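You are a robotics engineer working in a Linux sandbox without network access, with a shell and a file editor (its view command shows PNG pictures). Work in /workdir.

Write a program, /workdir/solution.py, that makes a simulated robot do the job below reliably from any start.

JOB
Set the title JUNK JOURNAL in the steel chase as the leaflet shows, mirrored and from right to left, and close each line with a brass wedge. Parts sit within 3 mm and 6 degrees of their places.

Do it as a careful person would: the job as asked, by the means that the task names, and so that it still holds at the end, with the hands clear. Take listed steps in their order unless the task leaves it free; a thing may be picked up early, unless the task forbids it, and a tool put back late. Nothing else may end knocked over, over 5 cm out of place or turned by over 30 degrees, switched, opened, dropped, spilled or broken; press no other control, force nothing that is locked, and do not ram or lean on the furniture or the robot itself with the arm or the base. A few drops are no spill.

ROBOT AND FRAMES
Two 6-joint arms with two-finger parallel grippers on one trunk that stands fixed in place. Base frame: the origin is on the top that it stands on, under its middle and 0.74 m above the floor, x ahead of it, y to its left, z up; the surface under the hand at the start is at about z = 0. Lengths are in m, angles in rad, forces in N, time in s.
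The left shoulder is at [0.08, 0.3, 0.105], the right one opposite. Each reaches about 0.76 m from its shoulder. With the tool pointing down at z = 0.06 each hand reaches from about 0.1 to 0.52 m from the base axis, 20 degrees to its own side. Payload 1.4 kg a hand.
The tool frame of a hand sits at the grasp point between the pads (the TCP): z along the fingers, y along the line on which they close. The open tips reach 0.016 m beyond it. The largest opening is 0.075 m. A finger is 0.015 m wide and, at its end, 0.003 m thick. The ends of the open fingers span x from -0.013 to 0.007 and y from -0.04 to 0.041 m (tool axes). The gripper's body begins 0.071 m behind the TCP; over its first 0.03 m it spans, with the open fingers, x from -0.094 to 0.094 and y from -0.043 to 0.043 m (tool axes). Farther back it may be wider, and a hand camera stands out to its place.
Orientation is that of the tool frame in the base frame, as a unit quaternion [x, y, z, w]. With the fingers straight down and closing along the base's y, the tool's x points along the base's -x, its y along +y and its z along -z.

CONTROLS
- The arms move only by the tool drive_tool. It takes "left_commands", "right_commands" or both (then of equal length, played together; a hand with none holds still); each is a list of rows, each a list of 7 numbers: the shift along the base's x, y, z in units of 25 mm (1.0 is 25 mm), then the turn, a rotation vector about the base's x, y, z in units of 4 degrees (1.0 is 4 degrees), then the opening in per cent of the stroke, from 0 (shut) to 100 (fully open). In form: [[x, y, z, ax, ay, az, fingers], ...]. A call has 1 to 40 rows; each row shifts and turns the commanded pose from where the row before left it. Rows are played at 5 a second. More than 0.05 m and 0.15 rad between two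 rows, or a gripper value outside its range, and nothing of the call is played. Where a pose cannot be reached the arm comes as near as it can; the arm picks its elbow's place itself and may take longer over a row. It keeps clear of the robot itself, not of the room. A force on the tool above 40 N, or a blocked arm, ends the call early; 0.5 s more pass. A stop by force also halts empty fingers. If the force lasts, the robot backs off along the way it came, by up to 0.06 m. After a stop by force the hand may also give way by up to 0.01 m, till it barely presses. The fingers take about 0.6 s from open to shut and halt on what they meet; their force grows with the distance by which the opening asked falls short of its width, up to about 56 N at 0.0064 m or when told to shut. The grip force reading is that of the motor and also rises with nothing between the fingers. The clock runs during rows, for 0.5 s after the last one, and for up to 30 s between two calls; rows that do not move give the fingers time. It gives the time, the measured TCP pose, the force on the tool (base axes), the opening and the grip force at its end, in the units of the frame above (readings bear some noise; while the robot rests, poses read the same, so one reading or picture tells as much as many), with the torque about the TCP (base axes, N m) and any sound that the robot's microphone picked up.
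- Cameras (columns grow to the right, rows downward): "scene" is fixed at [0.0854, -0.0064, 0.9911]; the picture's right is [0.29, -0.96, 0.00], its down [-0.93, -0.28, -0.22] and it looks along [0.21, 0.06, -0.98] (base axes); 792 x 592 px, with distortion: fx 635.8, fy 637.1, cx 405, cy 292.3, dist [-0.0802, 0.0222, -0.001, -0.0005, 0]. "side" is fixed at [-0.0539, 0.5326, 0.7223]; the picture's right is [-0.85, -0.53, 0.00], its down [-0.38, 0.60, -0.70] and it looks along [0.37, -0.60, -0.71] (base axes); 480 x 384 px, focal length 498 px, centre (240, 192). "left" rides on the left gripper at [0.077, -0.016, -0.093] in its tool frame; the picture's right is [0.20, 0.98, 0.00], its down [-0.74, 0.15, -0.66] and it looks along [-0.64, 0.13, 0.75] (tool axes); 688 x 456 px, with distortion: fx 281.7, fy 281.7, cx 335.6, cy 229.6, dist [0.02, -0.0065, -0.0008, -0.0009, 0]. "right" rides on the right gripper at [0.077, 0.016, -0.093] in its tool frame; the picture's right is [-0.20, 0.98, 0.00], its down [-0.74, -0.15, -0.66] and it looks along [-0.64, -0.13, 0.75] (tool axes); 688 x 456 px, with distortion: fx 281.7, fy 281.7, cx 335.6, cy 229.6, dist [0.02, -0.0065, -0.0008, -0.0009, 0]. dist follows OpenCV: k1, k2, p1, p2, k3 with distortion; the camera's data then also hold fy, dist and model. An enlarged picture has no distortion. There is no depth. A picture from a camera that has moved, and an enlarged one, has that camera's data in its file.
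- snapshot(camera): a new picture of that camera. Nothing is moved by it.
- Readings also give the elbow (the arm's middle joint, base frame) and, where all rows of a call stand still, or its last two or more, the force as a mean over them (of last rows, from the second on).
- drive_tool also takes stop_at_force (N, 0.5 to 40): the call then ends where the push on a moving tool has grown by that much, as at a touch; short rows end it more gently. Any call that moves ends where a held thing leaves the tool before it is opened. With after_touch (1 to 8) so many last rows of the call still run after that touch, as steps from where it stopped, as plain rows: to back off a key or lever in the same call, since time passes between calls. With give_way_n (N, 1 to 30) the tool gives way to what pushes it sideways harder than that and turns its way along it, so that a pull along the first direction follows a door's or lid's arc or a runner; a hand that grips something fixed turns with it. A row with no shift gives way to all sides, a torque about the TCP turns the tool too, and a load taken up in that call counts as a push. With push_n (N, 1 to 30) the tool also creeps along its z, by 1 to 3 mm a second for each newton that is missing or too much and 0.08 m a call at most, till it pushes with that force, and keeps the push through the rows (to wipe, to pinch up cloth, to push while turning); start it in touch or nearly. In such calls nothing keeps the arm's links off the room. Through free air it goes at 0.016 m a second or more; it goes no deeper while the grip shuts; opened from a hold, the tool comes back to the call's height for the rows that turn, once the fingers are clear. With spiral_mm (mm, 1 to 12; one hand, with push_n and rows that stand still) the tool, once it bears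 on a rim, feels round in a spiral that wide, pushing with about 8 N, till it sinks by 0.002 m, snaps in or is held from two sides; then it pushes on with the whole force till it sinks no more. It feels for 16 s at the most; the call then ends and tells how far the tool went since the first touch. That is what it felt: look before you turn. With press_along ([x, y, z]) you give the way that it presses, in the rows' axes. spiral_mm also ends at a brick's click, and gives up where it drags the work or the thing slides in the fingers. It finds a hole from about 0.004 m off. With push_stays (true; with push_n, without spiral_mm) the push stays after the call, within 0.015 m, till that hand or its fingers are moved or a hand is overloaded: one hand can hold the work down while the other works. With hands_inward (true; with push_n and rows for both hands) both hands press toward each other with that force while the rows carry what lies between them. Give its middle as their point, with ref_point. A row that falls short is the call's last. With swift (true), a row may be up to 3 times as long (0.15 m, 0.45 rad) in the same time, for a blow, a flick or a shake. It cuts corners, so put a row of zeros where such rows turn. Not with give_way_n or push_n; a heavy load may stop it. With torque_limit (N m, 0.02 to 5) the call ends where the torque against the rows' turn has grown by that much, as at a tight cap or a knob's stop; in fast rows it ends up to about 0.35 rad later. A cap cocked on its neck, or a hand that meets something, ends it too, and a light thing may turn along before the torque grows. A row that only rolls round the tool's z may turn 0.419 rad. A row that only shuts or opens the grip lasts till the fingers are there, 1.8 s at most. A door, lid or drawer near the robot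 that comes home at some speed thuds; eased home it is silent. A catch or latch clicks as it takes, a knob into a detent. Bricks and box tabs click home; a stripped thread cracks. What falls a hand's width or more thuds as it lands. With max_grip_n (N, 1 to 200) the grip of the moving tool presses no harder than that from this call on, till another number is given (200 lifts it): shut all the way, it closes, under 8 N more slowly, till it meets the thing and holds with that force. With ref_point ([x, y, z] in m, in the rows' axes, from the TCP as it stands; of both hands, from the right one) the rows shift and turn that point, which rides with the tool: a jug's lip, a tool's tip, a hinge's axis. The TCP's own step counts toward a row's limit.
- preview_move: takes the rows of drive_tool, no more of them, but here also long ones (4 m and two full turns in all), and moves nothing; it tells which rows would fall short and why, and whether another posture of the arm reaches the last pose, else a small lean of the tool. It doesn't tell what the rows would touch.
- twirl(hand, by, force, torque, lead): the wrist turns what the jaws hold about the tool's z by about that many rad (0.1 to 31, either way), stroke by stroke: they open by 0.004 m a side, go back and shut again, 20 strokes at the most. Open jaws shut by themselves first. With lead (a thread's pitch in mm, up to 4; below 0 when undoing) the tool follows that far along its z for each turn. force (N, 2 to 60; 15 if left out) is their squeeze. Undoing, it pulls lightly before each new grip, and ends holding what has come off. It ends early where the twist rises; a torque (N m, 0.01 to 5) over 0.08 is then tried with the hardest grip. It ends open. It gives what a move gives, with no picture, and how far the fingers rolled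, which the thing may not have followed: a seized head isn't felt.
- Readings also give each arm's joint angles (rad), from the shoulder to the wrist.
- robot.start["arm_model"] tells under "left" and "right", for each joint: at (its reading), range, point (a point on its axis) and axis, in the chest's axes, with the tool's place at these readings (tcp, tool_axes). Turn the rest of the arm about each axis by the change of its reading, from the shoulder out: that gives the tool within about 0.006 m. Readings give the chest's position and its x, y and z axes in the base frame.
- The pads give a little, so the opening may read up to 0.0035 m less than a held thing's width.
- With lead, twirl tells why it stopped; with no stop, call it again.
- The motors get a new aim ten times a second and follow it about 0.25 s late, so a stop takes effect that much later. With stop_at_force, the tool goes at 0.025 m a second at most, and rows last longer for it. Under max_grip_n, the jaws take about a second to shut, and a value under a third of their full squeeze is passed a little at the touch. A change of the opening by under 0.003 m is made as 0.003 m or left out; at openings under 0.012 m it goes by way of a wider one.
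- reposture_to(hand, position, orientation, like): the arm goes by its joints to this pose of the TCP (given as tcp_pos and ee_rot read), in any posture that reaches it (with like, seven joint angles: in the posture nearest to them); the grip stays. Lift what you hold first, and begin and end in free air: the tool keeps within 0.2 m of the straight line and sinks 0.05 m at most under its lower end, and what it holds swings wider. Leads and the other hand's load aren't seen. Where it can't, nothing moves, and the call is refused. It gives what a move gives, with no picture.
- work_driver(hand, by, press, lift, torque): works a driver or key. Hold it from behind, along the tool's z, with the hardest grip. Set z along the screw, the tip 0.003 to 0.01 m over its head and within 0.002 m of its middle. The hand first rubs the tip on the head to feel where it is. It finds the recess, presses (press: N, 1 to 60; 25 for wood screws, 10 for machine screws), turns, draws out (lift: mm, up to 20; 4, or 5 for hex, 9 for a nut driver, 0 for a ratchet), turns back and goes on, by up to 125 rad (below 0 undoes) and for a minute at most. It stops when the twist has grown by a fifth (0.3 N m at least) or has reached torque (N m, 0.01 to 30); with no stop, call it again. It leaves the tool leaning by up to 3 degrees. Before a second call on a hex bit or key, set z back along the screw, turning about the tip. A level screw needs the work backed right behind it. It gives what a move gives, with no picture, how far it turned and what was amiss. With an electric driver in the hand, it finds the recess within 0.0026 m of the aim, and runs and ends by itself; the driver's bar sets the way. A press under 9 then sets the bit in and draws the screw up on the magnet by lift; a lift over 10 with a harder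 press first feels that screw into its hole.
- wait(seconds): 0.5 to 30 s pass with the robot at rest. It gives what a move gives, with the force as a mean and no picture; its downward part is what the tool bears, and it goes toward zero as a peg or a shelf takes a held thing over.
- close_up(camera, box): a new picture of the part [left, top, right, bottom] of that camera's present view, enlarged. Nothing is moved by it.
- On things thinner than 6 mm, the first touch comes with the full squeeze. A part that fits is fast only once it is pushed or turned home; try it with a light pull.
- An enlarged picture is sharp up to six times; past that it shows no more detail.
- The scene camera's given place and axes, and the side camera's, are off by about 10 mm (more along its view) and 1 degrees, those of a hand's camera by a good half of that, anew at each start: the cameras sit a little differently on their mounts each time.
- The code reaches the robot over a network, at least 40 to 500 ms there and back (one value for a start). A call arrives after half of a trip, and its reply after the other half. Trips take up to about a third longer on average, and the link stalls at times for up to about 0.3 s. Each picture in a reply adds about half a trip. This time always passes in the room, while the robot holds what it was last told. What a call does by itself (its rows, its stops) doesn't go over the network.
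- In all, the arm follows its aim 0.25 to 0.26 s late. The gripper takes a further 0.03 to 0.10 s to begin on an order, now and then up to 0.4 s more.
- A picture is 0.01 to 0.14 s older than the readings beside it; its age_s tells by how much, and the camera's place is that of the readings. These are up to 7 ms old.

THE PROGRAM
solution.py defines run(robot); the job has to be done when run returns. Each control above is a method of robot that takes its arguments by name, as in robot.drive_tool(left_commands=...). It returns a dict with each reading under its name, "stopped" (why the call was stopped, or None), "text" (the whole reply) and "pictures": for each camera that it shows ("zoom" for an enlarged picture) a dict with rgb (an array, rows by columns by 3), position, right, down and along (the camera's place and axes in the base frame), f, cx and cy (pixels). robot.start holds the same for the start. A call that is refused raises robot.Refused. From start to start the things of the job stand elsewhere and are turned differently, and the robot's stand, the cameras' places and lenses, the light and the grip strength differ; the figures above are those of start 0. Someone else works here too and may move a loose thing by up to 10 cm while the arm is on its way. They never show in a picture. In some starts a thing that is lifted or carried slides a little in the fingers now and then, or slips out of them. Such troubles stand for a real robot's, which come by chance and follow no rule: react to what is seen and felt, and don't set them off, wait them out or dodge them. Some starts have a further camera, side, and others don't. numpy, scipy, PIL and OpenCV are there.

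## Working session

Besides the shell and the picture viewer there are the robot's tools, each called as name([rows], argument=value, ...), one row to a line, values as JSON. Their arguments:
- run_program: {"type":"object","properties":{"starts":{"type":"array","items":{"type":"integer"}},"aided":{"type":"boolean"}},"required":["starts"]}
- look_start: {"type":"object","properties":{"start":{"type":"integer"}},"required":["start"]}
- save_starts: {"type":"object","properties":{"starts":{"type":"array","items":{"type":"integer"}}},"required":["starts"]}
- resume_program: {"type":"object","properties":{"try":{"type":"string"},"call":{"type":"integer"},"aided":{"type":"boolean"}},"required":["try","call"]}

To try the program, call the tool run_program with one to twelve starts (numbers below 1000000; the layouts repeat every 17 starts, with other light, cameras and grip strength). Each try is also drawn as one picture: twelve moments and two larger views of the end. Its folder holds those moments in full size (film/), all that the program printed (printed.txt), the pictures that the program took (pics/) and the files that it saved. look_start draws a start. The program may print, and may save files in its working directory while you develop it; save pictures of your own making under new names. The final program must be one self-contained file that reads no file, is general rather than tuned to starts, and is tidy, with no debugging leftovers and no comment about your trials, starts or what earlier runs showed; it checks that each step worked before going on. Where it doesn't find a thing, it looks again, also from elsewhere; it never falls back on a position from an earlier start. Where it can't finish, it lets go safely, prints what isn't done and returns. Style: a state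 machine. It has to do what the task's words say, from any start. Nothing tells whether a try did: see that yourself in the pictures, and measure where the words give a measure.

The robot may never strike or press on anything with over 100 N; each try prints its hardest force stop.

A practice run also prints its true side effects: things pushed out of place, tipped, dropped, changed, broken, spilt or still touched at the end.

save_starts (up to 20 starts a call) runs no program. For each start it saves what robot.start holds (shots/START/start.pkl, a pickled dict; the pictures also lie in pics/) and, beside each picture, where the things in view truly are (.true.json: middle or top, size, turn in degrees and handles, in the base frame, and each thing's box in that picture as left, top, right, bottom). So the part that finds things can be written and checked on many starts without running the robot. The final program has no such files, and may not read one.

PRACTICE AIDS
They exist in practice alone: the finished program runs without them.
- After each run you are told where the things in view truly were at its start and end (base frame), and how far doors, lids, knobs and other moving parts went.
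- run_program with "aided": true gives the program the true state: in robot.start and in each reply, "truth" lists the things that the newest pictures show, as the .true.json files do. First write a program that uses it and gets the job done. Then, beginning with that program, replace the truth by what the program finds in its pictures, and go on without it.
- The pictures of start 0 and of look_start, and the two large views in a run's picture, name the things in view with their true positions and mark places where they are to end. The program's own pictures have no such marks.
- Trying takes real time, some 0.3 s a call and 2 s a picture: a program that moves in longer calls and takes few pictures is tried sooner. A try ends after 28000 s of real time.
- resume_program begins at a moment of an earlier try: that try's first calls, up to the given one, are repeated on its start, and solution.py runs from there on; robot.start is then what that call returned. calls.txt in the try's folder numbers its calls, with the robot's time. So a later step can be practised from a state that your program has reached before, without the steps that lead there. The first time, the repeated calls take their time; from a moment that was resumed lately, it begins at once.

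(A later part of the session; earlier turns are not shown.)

```bash
cd /workdir && cat src/10_head.py src/20_shapes.py src/30_view.py
```

```text
"""Sets JUNK JOURNAL in the chase, mirrored and from right to left, and wedges both lines."""
from collections import Counter, namedtuple
from contextlib import suppress
from dataclasses import dataclass
from functools import partial
from itertools import product

import cv2
import numpy as np
from numpy.linalg import inv, norm
from scipy.spatial.transform import Rotation

MM = 1e-3
DEG = np.pi / 180
X, Y, Z = np.eye(3)

# The job, in the chase's frame: x runs against the lines, y is the letters' "up", z = 0 is the table.
WEDGE = "W"
CHASE_SIZE = np.array([210, 125, 16]) * MM
RIM = CHASE_SIZE[2]
FLOOR = 8 * MM
ROUNDING = 0.9 * MM
SLOT_WIDTH = 27.45 * MM
Line = namedtuple("Line", "text y half_length")
LINES = (Line("JUNK", 30.25 * MM, 48.1 * MM), Line("JOURNAL", -30.25 * MM, 80 * MM))
WIDTH = dict(J=15.95 * MM, U=19.55 * MM, N=21.9 * MM, K=20.75 * MM, O=23.05 * MM,
             R=18.35 * MM, A=24.35 * MM, L=17.1 * MM, W=14 * MM)
DEPTH = 25.35 * MM
BODY = 21.7 * MM
RELIEF = 1.55 * MM
SYMMETRIC = "NOW"


# ---------------------------------------------------------------- poses

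def pose(shift=(0, 0, 0), turn=(0, 0, 0)):
    """The 4x4 pose with this position and rotation vector."""
    T = np.eye(4)
    T[:3, :3] = cv2.Rodrigues(np.array(turn, float))[0]
    T[:3, 3] = shift
    return T


def nudge(six):
    return pose(six[:3], six[3:])


def six_of(T):
    return np.r_[T[:3, 3], Rotation.from_matrix(T[:3, :3]).as_rotvec()]


def carry(T, points):
    return np.asarray(points) @ T[:3, :3].T + T[:3, 3]


def yaw_of(T):
    return np.arctan2(T[1, 0] - T[0, 1], T[0, 0] + T[1, 1])


def tilt_of(T):
    return np.arccos(np.clip(T[2, 2], -1, 1))


def upright(T, z=0.0):
    return pose([T[0, 3], T[1, 3], z], Z * yaw_of(T))


def wrap(angle):
    return (angle + np.pi) % (2 * np.pi) - np.pi


def is_near(point, others, distance=12 * MM):
    return any(norm((point - other)[:2]) < distance for other in others)


def unit(v):
    return v / np.maximum(norm(v, axis=-1, keepdims=True), 1e-12)


# ---------------------------------------------------------------- shapes

def arc(x, y, rx, ry, first, last):
    angles = np.linspace(first, last, 2 + abs(last - first) // 12) * DEG
    return list(zip(x + rx * np.cos(angles), y + ry * np.sin(angles)))


# Outlines of the mirrored letters, 23 units high: the outer ring first, then the hole.
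GLYPH_UNIT = 0.993 * MM
GLYPHS = dict(
    J=[[(-6.8, 11.5), *arc(0, -4.7, 6.8, 6.8, 180, 360), (6.8, -2.8), (2.6, -2.8),
        *arc(0, -4.7, 2.6, 2.6, 360, 180), (-2.6, 11.5)]],
    U=[[(-8.6, 11.5), *arc(0, -2.9, 8.6, 8.6, 180, 360), (8.6, 11.5), (4.4, 11.5),
        *arc(0, -2.9, 4.4, 4.4, 360, 180), (-4.4, 11.5)]],
    N=[[(-9.75, 11.5), (-9.75, -11.5), (-5, -11.5), (5.55, 4.4), (5.55, -11.5), (9.75, -11.5),
        (9.75, 11.5), (5, 11.5), (-5.55, -4.4), (-5.55, 11.5)]],
    K=[[(9.2, 11.5), (5, 11.5), (5, 1.6), (-3.6, 11.5), (-9.2, 11.5), (-1.2, 2.2), (-9.2, -11.5),
        (-4.3, -11.5), (1.7, -1.2), (5, -5), (5, -11.5), (9.2, -11.5)]],
    O=[arc(0, 0, 10.35, 11.5, 0, 348), arc(0, 0, 6.15, 7.3, 348, 0)],
    R=[[(8.05, 11.5), *arc(-0.8, 4.25, 7.25, 7.25, 90, 248), (-8.05, -11.5), (-3.3, -11.5), (1.2, -3),
        (3.85, -3), (3.85, -11.5), (8.05, -11.5)],
       [(3.85, 1.2), *arc(-0.8, 4.25, 3.05, 3.05, 270, 90), (3.85, 7.3)]],
    A=[[(-2.6, 11.5), (-11.05, -11.5), (-6.65, -11.5), (-5, -7), (5, -7), (6.65, -11.5), (11.05, -11.5),
        (2.6, 11.5)],
       [(0, 6.6), (3.45, -2.8), (-3.45, -2.8)]],
    L=[[(7.35, 11.5), (3.15, 11.5), (3.15, -7.3), (-7.35, -7.3), (-7.35, -11.5), (7.35, -11.5)]])

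# Points on edges, the edges' directions, and the way to their warm or bright side (zero: either).
Outline = namedtuple("Outline", "points along side")


def trace(corners, spacing, closed=True):
    """Evenly spaced points on a polyline and its direction at each."""
    corners = np.array([*corners, corners[0]] if closed else corners, float)
    legs = np.diff(corners, axis=0)
    ends = np.r_[0, np.cumsum(norm(legs, axis=1))]
    count = max(1, round(ends[-1] / spacing))
    way = (np.arange(count) + 0.5) / count * ends[-1]
    leg = np.searchsorted(ends, way) - 1
    along = unit(legs)[leg]
    return corners[leg] + along * (way - ends[leg])[:, None], along


def stack(pieces):
    return [np.concatenate(column) for column in zip(*pieces)]


def rectangle(x, y, half_x, half_y, z):
    return [(x + i * half_x, y + j * half_y, z) for i, j in ((-1, -1), (1, -1), (1, 1), (-1, 1))]


def corners_of(size):
    """The corners of a box that stands on the origin."""
    return np.array([corner for z in (0, size[2]) for corner in rectangle(0, 0, *size[:2] / 2, z)])


def centre_of(T):
    """The middle of a part that has the pose T."""
    return carry(T, Z * BODY / 2)


class PartShape:
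    """A letter block or a wedge; its frame is in the middle of its foot."""
    cue = "warmth"
    grain = 0.9 * MM
    level = BODY

    def __init__(self, kind):
        self.kind = kind
        half = WIDTH[kind] / 2
        self.size = np.array([2 * half, DEPTH, BODY + (kind != WEDGE) * RELIEF])
        flank = [(half, 0), (half, BODY)]
        if kind == WEDGE:
            flank = [(half - 2 * MM, 0), (half, 5 * MM), (half, BODY)]
        profile = np.array([(x, 0, z) for x, z in flank] + [(-x, 0, z) for x, z in flank[::-1]])
        following = np.roll(profile, -1, axis=0)
        normals = unit(np.cross(following - profile, Y)) * -1
        edges = []
        for k, (a, b) in enumerate(zip(profile, following)):
            out = Y * DEPTH / 2
            edges += [(a + out, b + out, normals[k], Y), (a - out, b - out, normals[k], -Y),
                      (a - out, a + out, normals[k], normals[k - 1])]
        pieces = []
        for a, b, first, second in edges:
            points, along = trace([a, b], 1.2 * MM, closed=False)
            pieces.append((points, along, np.tile([first, second], (len(points), 1, 1))))
        self.points, self.along, self.faces = stack(pieces)
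        self.glyph = stack([trace([(x * GLYPH_UNIT, y * GLYPH_UNIT, BODY) for x, y in ring], MM)
                            for ring in GLYPHS[kind]]) if kind != WEDGE else None

    def outline(self, eye):
        facing = np.einsum("nfk,nk->nf", self.faces, unit(eye - self.points)) > 0.03
        shown = facing.any(axis=1)
        is_border = ~facing.all(axis=1) & (self.kind != WEDGE)
        side = (Z * BODY / 2 - self.points) * is_border[:, None]
        pieces = [(self.points[shown], self.along[shown], side[shown])]
        if self.glyph and unit(eye - Z * BODY)[2] > 0.2:
            points, along = self.glyph
            outward = np.cross(along, Z)
            is_far = np.sum(outward * (eye - points), axis=1) < 0
            pieces.append((points + np.outer(is_far, Z * RELIEF), along, outward))
        return Outline(*stack(pieces))


class HeldShape:
    """A part with the pose `held` in another frame, such as the hand's."""
    cue, grain, level = PartShape.cue, PartShape.grain, 0

    def __init__(self, shape, held):
        self.shape, self.held = shape, held

    def outline(self, eye):
        points, along, side = self.shape.outline(carry(inv(self.held), eye))
        return Outline(carry(self.held, points), along @ self.held[:3, :3].T, side @ self.held[:3, :3].T)


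class ChaseShape:
    """The chase's top edges. They are rounded, so where they appear depends on the point of view."""
    cue, grain, level = "brightness", 2 * MM, RIM

    def __init__(self):
        points, along = trace(rectangle(0, 0, *CHASE_SIZE[:2] / 2, RIM), 4 * MM)
        pieces = [(points, along, 0 * along, np.cross(along, Z))]
        for line in LINES:
            points, along = trace(rectangle(0, line.y, line.half_length, SLOT_WIDTH / 2, RIM), 2.5 * MM)
            pieces.append((points, along, np.cross(along, Z), np.cross(Z, along)))
        corners, self.along, self.side, self.walls = stack(pieces)
        self.cores = corners - ROUNDING * (self.walls + Z)

    def outline(self, eye):
        ray = eye - self.cores
        angle = np.arctan2(-np.sum(ray * self.walls, axis=1), ray[:, 2]).clip(0)[:, None]
        points = self.cores + ROUNDING * (np.cos(angle) * self.walls + np.sin(angle) * Z)
        return Outline(points, self.along, self.side)


def chase_walls():
    """The chase's bars and the ends of its slots as boxes (pose, size)."""
    length, width, _ = CHASE_SIZE
    sides = sorted([-width / 2, width / 2] + [line.y + k * SLOT_WIDTH / 2 for line in LINES for k in (-1, 1)])
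    for low, high in zip(sides[::2], sides[1::2]):
        yield pose(Y * (low + high) / 2), np.array([length, high - low, RIM])
    for line, sign in product(LINES, (-1, 1)):
        middle = sign * (length / 2 + line.half_length) / 2
        yield pose([middle, line.y, 0]), np.array([length / 2 - line.half_length, SLOT_WIDTH, RIM])


SHAPES = {kind: PartShape(kind) for kind in WIDTH}
CHASE = ChaseShape()
WALLS = list(chase_walls())


# ---------------------------------------------------------------- finding shapes in pictures

# A shape, its pose, the share of its visible edges that the picture confirms, and the share visible.
Match = namedtuple("Match", "shape T support seen")


def cue_of(rgb, cue):
    if cue == "warmth":
        return 6 * (rgb[..., 0] - rgb[..., 2]) / (rgb.sum(axis=-1) + 300)
    return np.log(rgb.mean(axis=-1) + 20)


def reported_pose(picture):
    T = pose(picture["position"])
    axes = np.array([picture["right"], picture["down"], picture["along"]]).T
    T[:3, :3] = Rotation.from_matrix(axes).as_matrix()
    return T


class View:
    """A picture taken from the pose T. Things in `blockers` (pose, size) and `masks` hide edges."""

    def __init__(self, picture, T, blockers=()):
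        self.rgb = cv2.GaussianBlur(picture["rgb"].astype(np.float32), (0, 0), 0.7)
        self.size = np.array(self.rgb.shape[1::-1])
        self.focal = np.array([picture["f"], picture.get("fy", picture["f"])])
        self.centre = np.array([picture["cx"], picture["cy"]]) - 0.5
        self.distortion = picture.get("dist")
        self.T = T
        self.masked = np.zeros(self.rgb.shape[:2], np.uint8)
        self.blockers = blockers

    @property
    def eye(self):
        return self.T[:3, 3]

    def project(self, points):
        local = (np.asarray(points) - self.eye) @ self.T[:3, :3]
        x, y = np.moveaxis(local[..., :2] / np.maximum(local[..., 2:], 5 * MM), -1, 0)
        if self.distortion is not None:
            k1, k2, p1, p2, k3 = self.distortion
            r = np.minimum(x * x + y * y, 3)
            gain = 1 + r * (k1 + r * (k2 + r * k3))
            x, y = (x * gain + 2 * p1 * x * y + p2 * (r + 2 * x * x),
                    y * gain + 2 * p2 * x * y + p1 * (r + 2 * y * y))
        return np.stack([x, y], axis=-1) * self.focal + self.centre

    def pixels_per_metre(self, point):
        return self.focal[0] / max((point - self.eye) @ self.T[:3, 2], 0.02)

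    @staticmethod
    def sample(image, pixels):
        return cv2.remap(image, np.clip(pixels, -9, 9999).astype(np.float32), None, cv2.INTER_LINEAR,
                         borderMode=cv2.BORDER_REPLICATE)

    def shows(self, points, margin=3):
        pixels = self.project(points)
        inside = np.all((pixels > margin) & (pixels < self.size - 1 - margin), axis=-1)
        column, row = np.moveaxis(np.clip(pixels, 0, self.size - 1).astype(int), -1, 0)
        return inside & (self.masked[row, column] == 0)

    def mask(self, corners):
        """Hides what lies behind a convex body."""
        hull = cv2.convexHull(np.clip(self.project(corners), -9999, 9999).astype(np.int32))
        cv2.fillConvexPoly(self.masked, hull, 1)
        cv2.polylines(self.masked, [hull], True, 1, int(3 + 1.2 * MM * self.focal[0] / 0.13))

    def unblocked(self, points):
        clear = np.ones(len(points), bool)
        for T, size in self.blockers:
            start = carry(inv(T), points) - Z * size[2] / 2
            ray = carry(inv(T), self.eye) - Z * size[2] / 2 - start + 1e-9
            ends = np.array([(-size / 2 - start) / ray, (size / 2 - start) / ray])
            clear &= ends.max(axis=0).min(axis=1) < np.maximum(ends.min(axis=0).max(axis=1), 0.01)
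        return clear

    def edges_of(self, shape, T):
        """The visible edges of a shape at the pose T, in the base frame."""
        points, along, side = shape.outline(carry(inv(T), self.eye))
        points = carry(T, points)
        keep = self.shows(points) & self.unblocked(points)
        return Outline(points[keep], along[keep] @ T[:3, :3].T, side[keep] @ T[:3, :3].T)

    def flatten(self, plane, half, grain):
        """The picture laid on a plane: a square of 2 * half + 1 cells about its origin."""
        steps = np.arange(-half, half + 1) * grain
        grid = carry(plane, np.stack([*np.meshgrid(steps, steps), np.zeros((len(steps),) * 2)], axis=-1))
        blur = 0.4 * grain * self.pixels_per_metre(plane[:3, 3])
        rgb = cv2.GaussianBlur(self.rgb, (0, 0), blur) if blur > 0.6 else self.rgb
        return self.sample(rgb, self.project(grid)), self.shows(grid, 1)


def edge_fields(rgb, valid, cue):
    """Per cell the slope of the cue and the doubled direction of any colour edge, both saturating."""
    def slopes(image):
        image = cv2.GaussianBlur(image, (0, 0), 0.8)
        return [cv2.Sobel(image, cv2.CV_32F, *order) / 8 for order in ((1, 0), (0, 1))]

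    signed = np.dstack(slopes(cue_of(rgb, cue)))
    signed /= np.sqrt(np.sum(signed ** 2, axis=2, keepdims=True) + 0.08 ** 2)
    gx, gy = slopes(colour_contrast(np.log(rgb + 20)))
    doubled = np.dstack([np.sum(gx * gx - gy * gy, axis=2), np.sum(2 * gx * gy, axis=2)])
    doubled /= np.sum(gx * gx + gy * gy, axis=2, keepdims=True) + 3 * 0.035 ** 2
    return (np.dstack([signed, doubled]) * valid[..., None]).astype(np.float32)


def colour_contrast(rgb):
    """Stresses differences of hue over those of brightness."""
    mean = rgb.mean(axis=-1, keepdims=True)
    return mean + 2.5 * (rgb - mean)


def search(view, guesses, radius, plane=None, grain=None):
    """Slides each guess (shape, pose) along a plane. Returns (score, shape, pose), the best first."""
    shape, T = guesses[0]
    grain = grain or shape.grain
    if plane is None:
        plane = pose(carry(T, Z * shape.level))
    to_plane = inv(plane)
    eye = carry(to_plane, view.eye)

    def cells(points):
        local = carry(to_plane, points)
        return (eye + (local - eye) * eye[2] / (eye[2] - local[:, 2:]))[:, :2] / grain

    drawings = []
    for shape, T in guesses:
        points, along, side = shape.outline(carry(inv(T), view.eye))
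        keep = view.unblocked(carry(T, points)) | (radius > 20 * MM)
        points, along, side = points[keep], along[keep], side[keep]
        at = cells(carry(T, points))
        normal = unit(cells(carry(T, points + 1e-4 * along)) - at)[:, ::-1] * [1, -1]
        sign = np.sign(np.sum(normal * (cells(carry(T, points + 1e-3 * side)) - at), axis=1))[:, None]
        doubled = np.c_[normal[:, 0] ** 2 - normal[:, 1] ** 2, 2 * normal[:, 0] * normal[:, 1]]
        weights = np.c_[0.75 * sign * normal, (1 - 0.75 * abs(sign)) * doubled] / (len(at) + 10)
        drawings.append((np.round(at).astype(int), weights))
    reach = int(radius / grain)
    half = min(max(np.abs(at).max(initial=1) for at, _ in drawings), 200)
    fields = edge_fields(*view.flatten(plane, half + reach, grain), shape.cue)
    results = []
    for (shape, T), (at, weights) in zip(guesses, drawings):
        kernel = np.zeros((2 * half + 1, 2 * half + 1, 4), np.float32)
        np.add.at(kernel, tuple(np.clip(at + half, 0, 2 * half).T[::-1]), weights)
        _, score, _, cell = cv2.minMaxLoc(cv2.matchTemplate(fields, kernel, cv2.TM_CCORR))
        shift = plane[:3, :2] @ (np.array(cell) - reach) * grain
        results.append((score, shape, pose(shift) @ T))
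    return sorted(results, key=lambda result: -result[0])


def nearest_edges(view, edges, cue, reach):
    """For each model point the pixel of the likeliest edge across it, the normal, and if there is one."""
    pixels = view.project(edges.points)
    tangent = unit(view.project(edges.points + 1e-4 * edges.along) - pixels)
    normal = tangent[:, ::-1] * [1, -1]
    sign = np.sign(np.sum(normal * (view.project(edges.points + 1e-3 * edges.side) - pixels), axis=1))
    steps = np.arange(-reach - 3, reach + 3.01, 0.5)
    across = pixels[:, None] + steps[:, None] * normal[:, None]
    profile = sum(view.sample(view.rgb, across + k * tangent[:, None]) for k in (-1.5, 0, 1.5)) / 3
    change = (profile[:, 6:-2] - profile[:, 2:-6]) / (profile.mean(axis=1, keepdims=True) + 20)
    strength = norm(colour_contrast(change), axis=2) / 3 ** 0.5
    level = cue_of(profile, cue)
    agreement = np.clip(sign[:, None] * (level[:, 8:] - level[:, :-8]) / 0.12, 0, 1)
    agreement[sign == 0] = 1
    steps = steps[4:-4]
    is_peak = (strength[:, 1:-1] >= strength[:, :-2]) & (strength[:, 1:-1] > strength[:, 2:])
    merit = (np.sqrt(strength) * agreement * np.exp(-0.7 * (steps / reach) ** 2))[:, 1:-1] * is_peak
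    rows, best = np.arange(len(pixels)), merit.argmax(axis=1) + 1
    before, peak, after = (strength[rows, best + k] for k in (-1, 0, 1))
    offset = steps[best] + 0.25 * (before - after) / np.minimum(before - 2 * peak + after, -1e-6)
    found = (merit.max(axis=1) > 0) & (peak * agreement[rows, best] > 0.05)
    return pixels + np.clip(offset, -99, 99)[:, None] * normal, normal, found


def refine(view, shape, T, spread, prior=None):
    """Fits a shape's edges to the picture's, held to the prior pose with these standard deviations."""
    prior = T if prior is None else prior
    stiffness = np.diag(np.asarray(spread, float) ** -2)
    scale = view.pixels_per_metre(carry(T, Z * shape.level))
    finest = max(2.0, 0.4 * MM * scale)
    for reach in np.geomspace(max(2.5 * shape.grain * scale, 4), finest, 5).tolist() + [finest]:
        edges = view.edges_of(shape, T)
        if len(edges.points) < 12:
            return Match(shape, T, 0.0, 0.0)
        targets, normal, found = nearest_edges(view, edges, shape.cue, reach)
        points = carry(inv(T), edges.points)
        for _ in range(4):
            error = np.sum((view.project(carry(T, points)) - targets) * normal, axis=1)
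            to_camera = inv(view.T) @ T
            local = carry(to_camera, points)
            slope = np.c_[normal, -np.sum(normal * local[:, :2], axis=1) / local[:, 2]]
            slope = slope * view.focal[0] / local[:, 2:] @ to_camera[:3, :3]
            jacobian = np.c_[slope, np.cross(points, slope)]
            weight = found / (1 + (error / (0.4 * reach)) ** 2) ** 2 / (0.5 * reach) ** 2
            information = jacobian.T @ (jacobian * weight[:, None])
            pull = jacobian.T @ (weight * error) + stiffness @ six_of(inv(prior) @ T)
            T = T @ nudge(-np.linalg.solve(information + stiffness, pull))
    seen = len(points) / len(shape.outline(carry(inv(T), view.eye)).points)
    return Match(shape, T, np.mean(found & (np.abs(error) < 0.6 * finest)), seen)


def locate(view, guesses, radius, spread, tries=3, **options):
    """The best refined match among the guesses."""
    best = search(view, guesses, radius, **options)[:tries]
    return max((refine(view, shape, T, spread) for _, shape, T in best), key=merit_of)


def merit_of(match):
    return match.support * min(1, match.seen / 0.25)


def turns_of(shape, T, degrees):
    return [(shape, pose(T[:3, 3], Z * angle * DEG) @ pose(-T[:3, 3]) @ T) for angle in degrees]


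def blobs_in(view, middle, radius):
    """Points on the table where something of a part's size and colour lies, the likeliest first."""
    grain = 2.5 * MM
    half = int(radius / grain)
    plane = pose([middle[0], middle[1], 0.7 * BODY])
    rgb, valid = view.flatten(plane, half, grain)
    ground = cv2.medianBlur(rgb.clip(0, 255).astype(np.uint8), 35).astype(np.float32)
    warmer = cue_of(rgb, "warmth") - cue_of(ground, "warmth")
    unlike = norm(colour_contrast(np.log((rgb + 20) / (ground + 20))), axis=2) / 3 ** 0.5
    distance = np.hypot(*np.mgrid[-14:15, -14:15]) * grain
    core, ring = distance < 11 * MM, np.abs(distance - 28 * MM) < 4 * MM
    score = cv2.filter2D((warmer.clip(0, 0.5) + 0.4 * unlike.clip(0, 0.5)) * valid, -1,
                         core / core.sum() - ring / ring.sum())
    rows, columns = np.nonzero((score == cv2.dilate(score, np.ones((15, 15)))) & (score > 0.15))
    points = carry(plane, np.c_[columns - half, rows - half, 0 * rows] * grain)
    return [point for point in points[np.argsort(-score[rows, columns])] if 0.05 < point[0] < 0.62]


class Camera:
    """A camera and the pose T that it is believed to have."""

    def __init__(self, robot, name):
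        self.robot, self.name = robot, name
        picture = robot.start["pictures"][name]
        self.T, self.merit = reported_pose(picture), 0
        self.lens = View(picture, np.eye(4))

    def look(self, point=None, half=32 * MM, blockers=()):
        """The whole picture, or a close-up that shows `half` metres above and below a point."""
        if point is None:
            return View(self.robot.snapshot(camera=self.name)["pictures"][self.name], self.T, blockers)
        point, size = carry(inv(self.T), point), self.lens.size
        reach = np.clip(size / size[1] * half * self.lens.pixels_per_metre(point), size / 12, size / 2)
        middle = np.clip(self.lens.project(point), reach, size - reach)
        box = [int(v) for v in (*(middle - reach), *(middle + reach))]
        return View(self.robot.close_up(camera=self.name, box=box)["pictures"]["zoom"], self.T, blockers)
```

```bash
cd /workdir && cat src/40_chain.py src/50_arm.py
```

```text
# ---------------------------------------------------------------- the arm's geometry

JOINTS = [0, 1, 3, 4, 5, 6]

# The hand in its tool frame. A finger is a flat plate with a chisel tip; it widens toward -x, and
# the camera looks at it from +x. Its y is counted from the pad.
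PAD = np.array([(6.3, 0, 16), (-6.7, 0, 15.5), (-43.2, 0, -40), (6.3, 0, -40)]) * MM
FINGER_BACK = np.array([(6.6, 3, 15), (6.8, 7.6, -11.5), (6.7, 20.7, -43)]) * MM
FINGER_ROOT = np.array([(7, 0, -66), (7, 26, -66), (7, 26, -53), (-57, 26, -66), (-57, 0, -66)]) * MM
HAND_BODY = np.array([(-92, 45, -71), (-92, -45, -71), (8, 50, -66), (8, -50, -66), (94, 28, -90),
                      (94, -28, -90), (78, 28, -76), (78, -28, -76), (45, 0, -88)]) * MM
FULL_OPENING = 75 * MM


def both_fingers(points, opening):
    return [(points + Y * opening / 2) * [1, sign, 1] for sign in (1, -1)]


class FingerShape:
    """The outline of the fully open fingers as their camera sees it."""
    cue, grain, level = "brightness", 1 * MM, 0

    def __init__(self):
        pieces = []
        for corners, bright, spacing in ((PAD[:3], -Y, 2.5 * MM), (FINGER_BACK, Y, 2 * MM),
                                         ([PAD[0], PAD[0] + Y * 2.4 * MM], Z, 0.4 * MM)):
            for finger, sign in zip(both_fingers(np.array(corners), FULL_OPENING), (1, -1)):
                points, along = trace(finger, spacing, closed=False)
                pieces.append((points, along, np.tile(bright * [1, sign, 1], (len(points), 1))))
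        self.edges = Outline(*stack(pieces))

    def outline(self, eye):
        return self.edges


FINGERS = FingerShape()


def turned(axis, angle):
    return cv2.Rodrigues(axis * angle)[0]


def cross(a, b):
    return np.array([a[1] * b[2] - a[2] * b[1], a[2] * b[0] - a[0] * b[2], a[0] * b[1] - a[1] * b[0]])


def angle_about(axis, u, v):
    return np.arctan2(axis @ cross(u, v), u @ v - (axis @ u) * (axis @ v))


class Chain:
    """Kinematics of an arm: a swivel, three parallel hinges, and two wrist axes that meet."""

    def __init__(self, model, chest):
        self.home = np.array(model["at"])[JOINTS]
        self.low, self.high = np.array(model["range"])[JOINTS].T
        self.points = np.array(model["point"])[JOINTS] + chest
        self.axes = unit(np.array(model["axis"], float)[JOINTS])
        self.tool = pose(np.array(model["tcp"]) + chest)
        self.tool[:3, :3] = Rotation.from_matrix(np.array(model["tool_axes"]).T).as_matrix()
        self.wrist = self.points[5] + self.axes[5] * (self.axes[5] @ (self.points[4] - self.points[5]))
        self.wrist_in_tool = carry(inv(self.tool), self.wrist)
        self.bent = angle_about(self.axes[1], *np.diff(self.points[1:4], axis=0))

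    def forward(self, joints):
        T = np.eye(4)
        for axis, point, angle in zip(self.axes, self.points, joints - self.home):
            step = pose(turn=axis * angle)
            step[:3, 3] = point - step[:3, :3] @ point
            T = T @ step
        return T @ self.tool

    def inverse(self, T):
        """The joint angles for a tool pose, limits aside; None if it is too far away."""
        swivel, hinge, _, _, bend, roll = self.axes
        foot, shoulder, elbow, knuckle = self.points[:4]
        wrist = carry(T, self.wrist_in_tool) - foot
        first = angle_about(swivel, self.wrist - foot, wrist)
        back = turned(swivel, -first)
        wrist, rest = back @ wrist + foot, back @ T[:3, :3] @ self.tool[:3, :3].T
        pitch = angle_about(hinge, bend, cross(hinge, rest @ roll) * (bend @ cross(hinge, roll)))
        rest = turned(hinge, -pitch) @ rest
        fifth = angle_about(bend, roll, rest @ roll)
        sixth = angle_about(roll, bend, turned(bend, -fifth) @ rest @ bend)
        span = wrist - turned(hinge, pitch) @ (self.wrist - knuckle) - shoulder
        upper, fore = elbow - shoulder, knuckle - elbow
        cosine = (span @ span - upper @ upper - fore @ fore) / (2 * norm(upper) * norm(fore))
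        if abs(cosine) > 0.98:
            return None
        third = np.copysign(np.arccos(cosine), self.bent) - self.bent
        second = angle_about(hinge, upper + turned(hinge, third) @ fore, span)
        joints = self.home + [first, second, third, pitch - second - third, fifth, sixth]
        middle = (self.low + self.high) / 2
        return middle + wrap(joints - middle)

    def bend(self, joints):
        """How far the elbow is from straight."""
        return abs(self.bent + joints[2] - self.home[2])

    def slack(self, joints):
        return np.min(np.minimum(joints - self.low, self.high - joints))


# ---------------------------------------------------------------- driving and calibrating the arms

SIDES = ("left", "right")
DEAD_BAND = np.array([5, 12, 11, 5, 7, 5]) * 1e-3
TREMOR_SIGNS = np.array([1, 1, -1, 1, 1, 1])
TRAVEL_HEIGHT = 58 * MM


class Interrupted(Exception):
    """A move ended before its last row."""


class Calibration:
    """A Kalman filter for each arm's joint offsets and camera mount, and for the chase's place."""
    CHASE = slice(24, 27)

    def __init__(self):
        arm = [0.015] * 3 + [0.035] * 3 + [0.3 * MM] * 3 + [0.008] * 3
        self.state = np.zeros(27)
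        self.covariance = np.diag(np.square(arm + arm + [0.0] * 3))

    def offsets(self, side):
        return self.state[12 * SIDES.index(side):][:6]

    def mount(self, side):
        return nudge(self.state[12 * SIDES.index(side):][6:12])

    @property
    def chase(self):
        x, y, yaw = self.state[self.CHASE]
        return pose([x, y, 0], Z * yaw)

    def put_chase(self, T, doubt):
        self.state[self.CHASE] = T[0, 3], T[1, 3], yaw_of(T)
        self.covariance[self.CHASE] = self.covariance[:, self.CHASE] = 0
        self.covariance[self.CHASE, self.CHASE] = np.diag(np.square([doubt, doubt, 2 * doubt]))

    def update(self, residual, noise):
        """Moves the state so that residual() shrinks, unless it is too far off to be believed."""
        prior = self.state.copy()
        for _ in range(2):
            here, error, columns = self.state, residual(), []
            for step in np.eye(len(prior)) * 1e-6:
                self.state = here + step
                columns.append((residual() - error) / 1e-6)
            jacobian = np.array(columns).T
            spread = jacobian @ self.covariance @ jacobian.T + np.diag(np.square(noise))
            surprise = jacobian @ (here - prior) - error
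            gain = self.covariance @ jacobian.T @ inv(spread)
            self.state = prior + gain @ surprise
        if surprise @ inv(spread) @ surprise > 50:
            self.state = prior
            return False
        self.covariance -= gain @ spread @ gain.T
        self.covariance += np.diag(np.square(([5e-4] * 6 + [0] * 6) * 2 + [0.2 * MM, 0.2 * MM, 5e-4]))
        return True


class Arm:
    """One arm. All poses are true tool poses as far as the calibration knows them."""

    def __init__(self, robot, side, calibration):
        self.robot, self.side, self.calibration = robot, side, calibration
        self.chain = Chain(robot.start["arm_model"][side], np.array(robot.start["chest position"]))
        self.read(robot.start)
        self.command = self.joints
        self.grip = self.opening
        self.eye = Camera(robot, side)
        self.bracket = inv(self.chain.forward(self.joints)) @ self.eye.T
        self.knows_fingers = self.is_calibrated = False

    def read(self, reply):
        """Takes the joint angles from the pose reading, which is finer than their own."""
        T = pose(reply[self.side + "_tcp_pos"], Rotation.from_quat(reply[self.side + "_ee_rot"]).as_rotvec())
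        self.joints = self.chain.inverse(T)
        if self.joints is None:
            self.joints = np.array(reply[self.side + "_joint angles"])[JOINTS]
        self.opening = reply[self.side + "_opening"]

    @property
    def tool(self):
        return self.chain.forward(self.joints + self.calibration.offsets(self.side))

    @property
    def camera(self):
        return self.tool @ self.calibration.mount(self.side) @ self.bracket

    def solve(self, T):
        """The joint readings at which the tool has the pose T; None if it is out of reach."""
        joints = self.chain.inverse(T)
        if joints is None:
            return None
        joints = joints - self.calibration.offsets(self.side)
        return joints if self.chain.slack(joints) > 0.02 else None

    def rows_for(self, path):
        """The rows that lead from the present command through joint waypoints."""
        poses = [self.chain.forward(joints) for joints in [self.command, *path]]
        return [np.r_[(b[:3, 3] - a[:3, 3]) / 0.025, six_of(b @ inv(a))[3:] / (4 * DEG),
                      np.clip(100 * self.grip / FULL_OPENING, 0, 100)].tolist()
                for a, b in zip(poses, poses[1:])]

    def play(self, path, **options):
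        """Sends joint waypoints as rows: one row for each, or more where they lie far apart."""
        path = self.join([self.command, *path], 30 * MM)
        rows = self.rows_for(path)
        for first in range(0, len(rows), 40):
            reply = self.robot.drive_tool(**{self.side + "_commands": rows[first:first + 40]}, **options)
            self.read(reply)
            if reply["stopped"] or "out of reach" in reply["text"]:
                self.command = self.joints
                raise Interrupted(reply["stopped"] or "out of reach")
        self.command = path[-1]

    def is_allowed(self, T):
        """Whether the controller, which keeps the arm off the robot's body, would go to T."""
        rows = self.rows_for(np.linspace(self.command, self.reach(T), 25)[1:])
        return "last pose" not in self.robot.preview_move(**{self.side + "_commands": rows})["text"]

    def ramp(self, start, end, stride):
        a, b = self.chain.forward(start), self.chain.forward(end)
        step = six_of(inv(a) @ b)
        length = max(norm(step[:3]), 0.22 * norm(step[3:]), 0.25 * np.abs(end - start).max())
        return np.linspace(start, end, int(length / stride) + 2)[1:]

    def join(self, stops, stride):
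        return [joints for a, b in zip(stops, stops[1:]) for joints in self.ramp(a, b, stride)]

    def reach(self, T):
        joints = self.solve(T)
        if joints is None:
            raise Interrupted("out of reach")
        return joints

    def move(self, T, stride=10 * MM, **options):
        """A short move. Each joint is led by its dead band, so that the tool keeps to the line."""
        start, end = self.joints, self.reach(T)
        lead = 0.8 * DEAD_BAND * np.clip((end - start) / 2e-3, -1, 1)
        self.play([start + lead, *(self.ramp(start, end, stride) + lead)], **options)

    def settle(self, *poses, is_free=True):
        """Glides through near poses and rests at the last. A dying tremor frees the joints from friction."""
        stops = [self.joints, *map(self.reach, poses)]
        path = self.join(stops, 2.5 * MM) + stops[-1:] * 12
        left = np.arange(len(path))[::-1]
        tremor = np.outer(np.minimum(0.6 + 0.125 * left, 2.1) * (-1) ** left, DEAD_BAND * TREMOR_SIGNS)
        self.play([*(path + tremor), stops[-1]])
        if is_free and (self.tool - poses[-1])[2, 3] < 4.5 * MM:
            drift = np.clip((self.joints - self.command) / DEAD_BAND, -1.2, 1.2)
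            self.command = self.command + (drift - 0.65 * np.clip(drift, -0.4, 0.4)) * DEAD_BAND

    def set_grip(self, opening, **options):
        self.grip = opening
        self.play([self.command] * 4, **options)

    def look(self, point=None, half=32 * MM, blockers=()):
        """A picture from the hand's camera: the whole of it, or a close-up of a point."""
        self.eye.T = self.camera
        view = self.eye.look(point, half, blockers)
        tip = np.r_[PAD, FINGER_BACK[:2], PAD[1:2] + Y * 3 * MM]
        root = np.r_[PAD[2:], FINGER_BACK[1:], FINGER_ROOT]
        for body in [*both_fingers(tip, self.opening), *both_fingers(root, self.opening), HAND_BODY[:4]]:
            view.mask(carry(self.tool, body))
        return view

    def find_fingers(self):
        """Corrects the camera's place on the hand by where it sees the open fingers."""
        self.eye.T = self.bracket
        view = self.eye.look()
        guesses = [(FINGERS, pose(unit(view.eye) * k * MM)) for k in range(-24, 25, 2)]
        across = pose(-view.eye) @ view.T
        match = locate(view, guesses, 20 * MM, [7 * MM] * 3 + [0.012] * 3, plane=across)
        if match.support > 0.65:
            self.bracket = inv(match.T) @ self.bracket
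        return match.support > 0.65

    def learn_from_chase(self, T):
        """Takes in that the camera sees the chase at T."""
        seen = inv(self.camera) @ T

        def residual():
            return six_of(inv(self.tool) @ self.calibration.chase @ inv(self.camera @ seen) @ self.tool)

        return self.calibration.update(residual, [1.2 * MM] * 3 + [0.4 * DEG] * 3)

    def learn_from_table(self, T):
        """Takes in that the camera sees a part at T which stands upright on the table."""
        seen = inv(self.camera) @ T
        self.calibration.update(lambda: (self.camera @ seen)[2, [0, 1, 3]], [DEG, DEG, 1.5 * MM])
```

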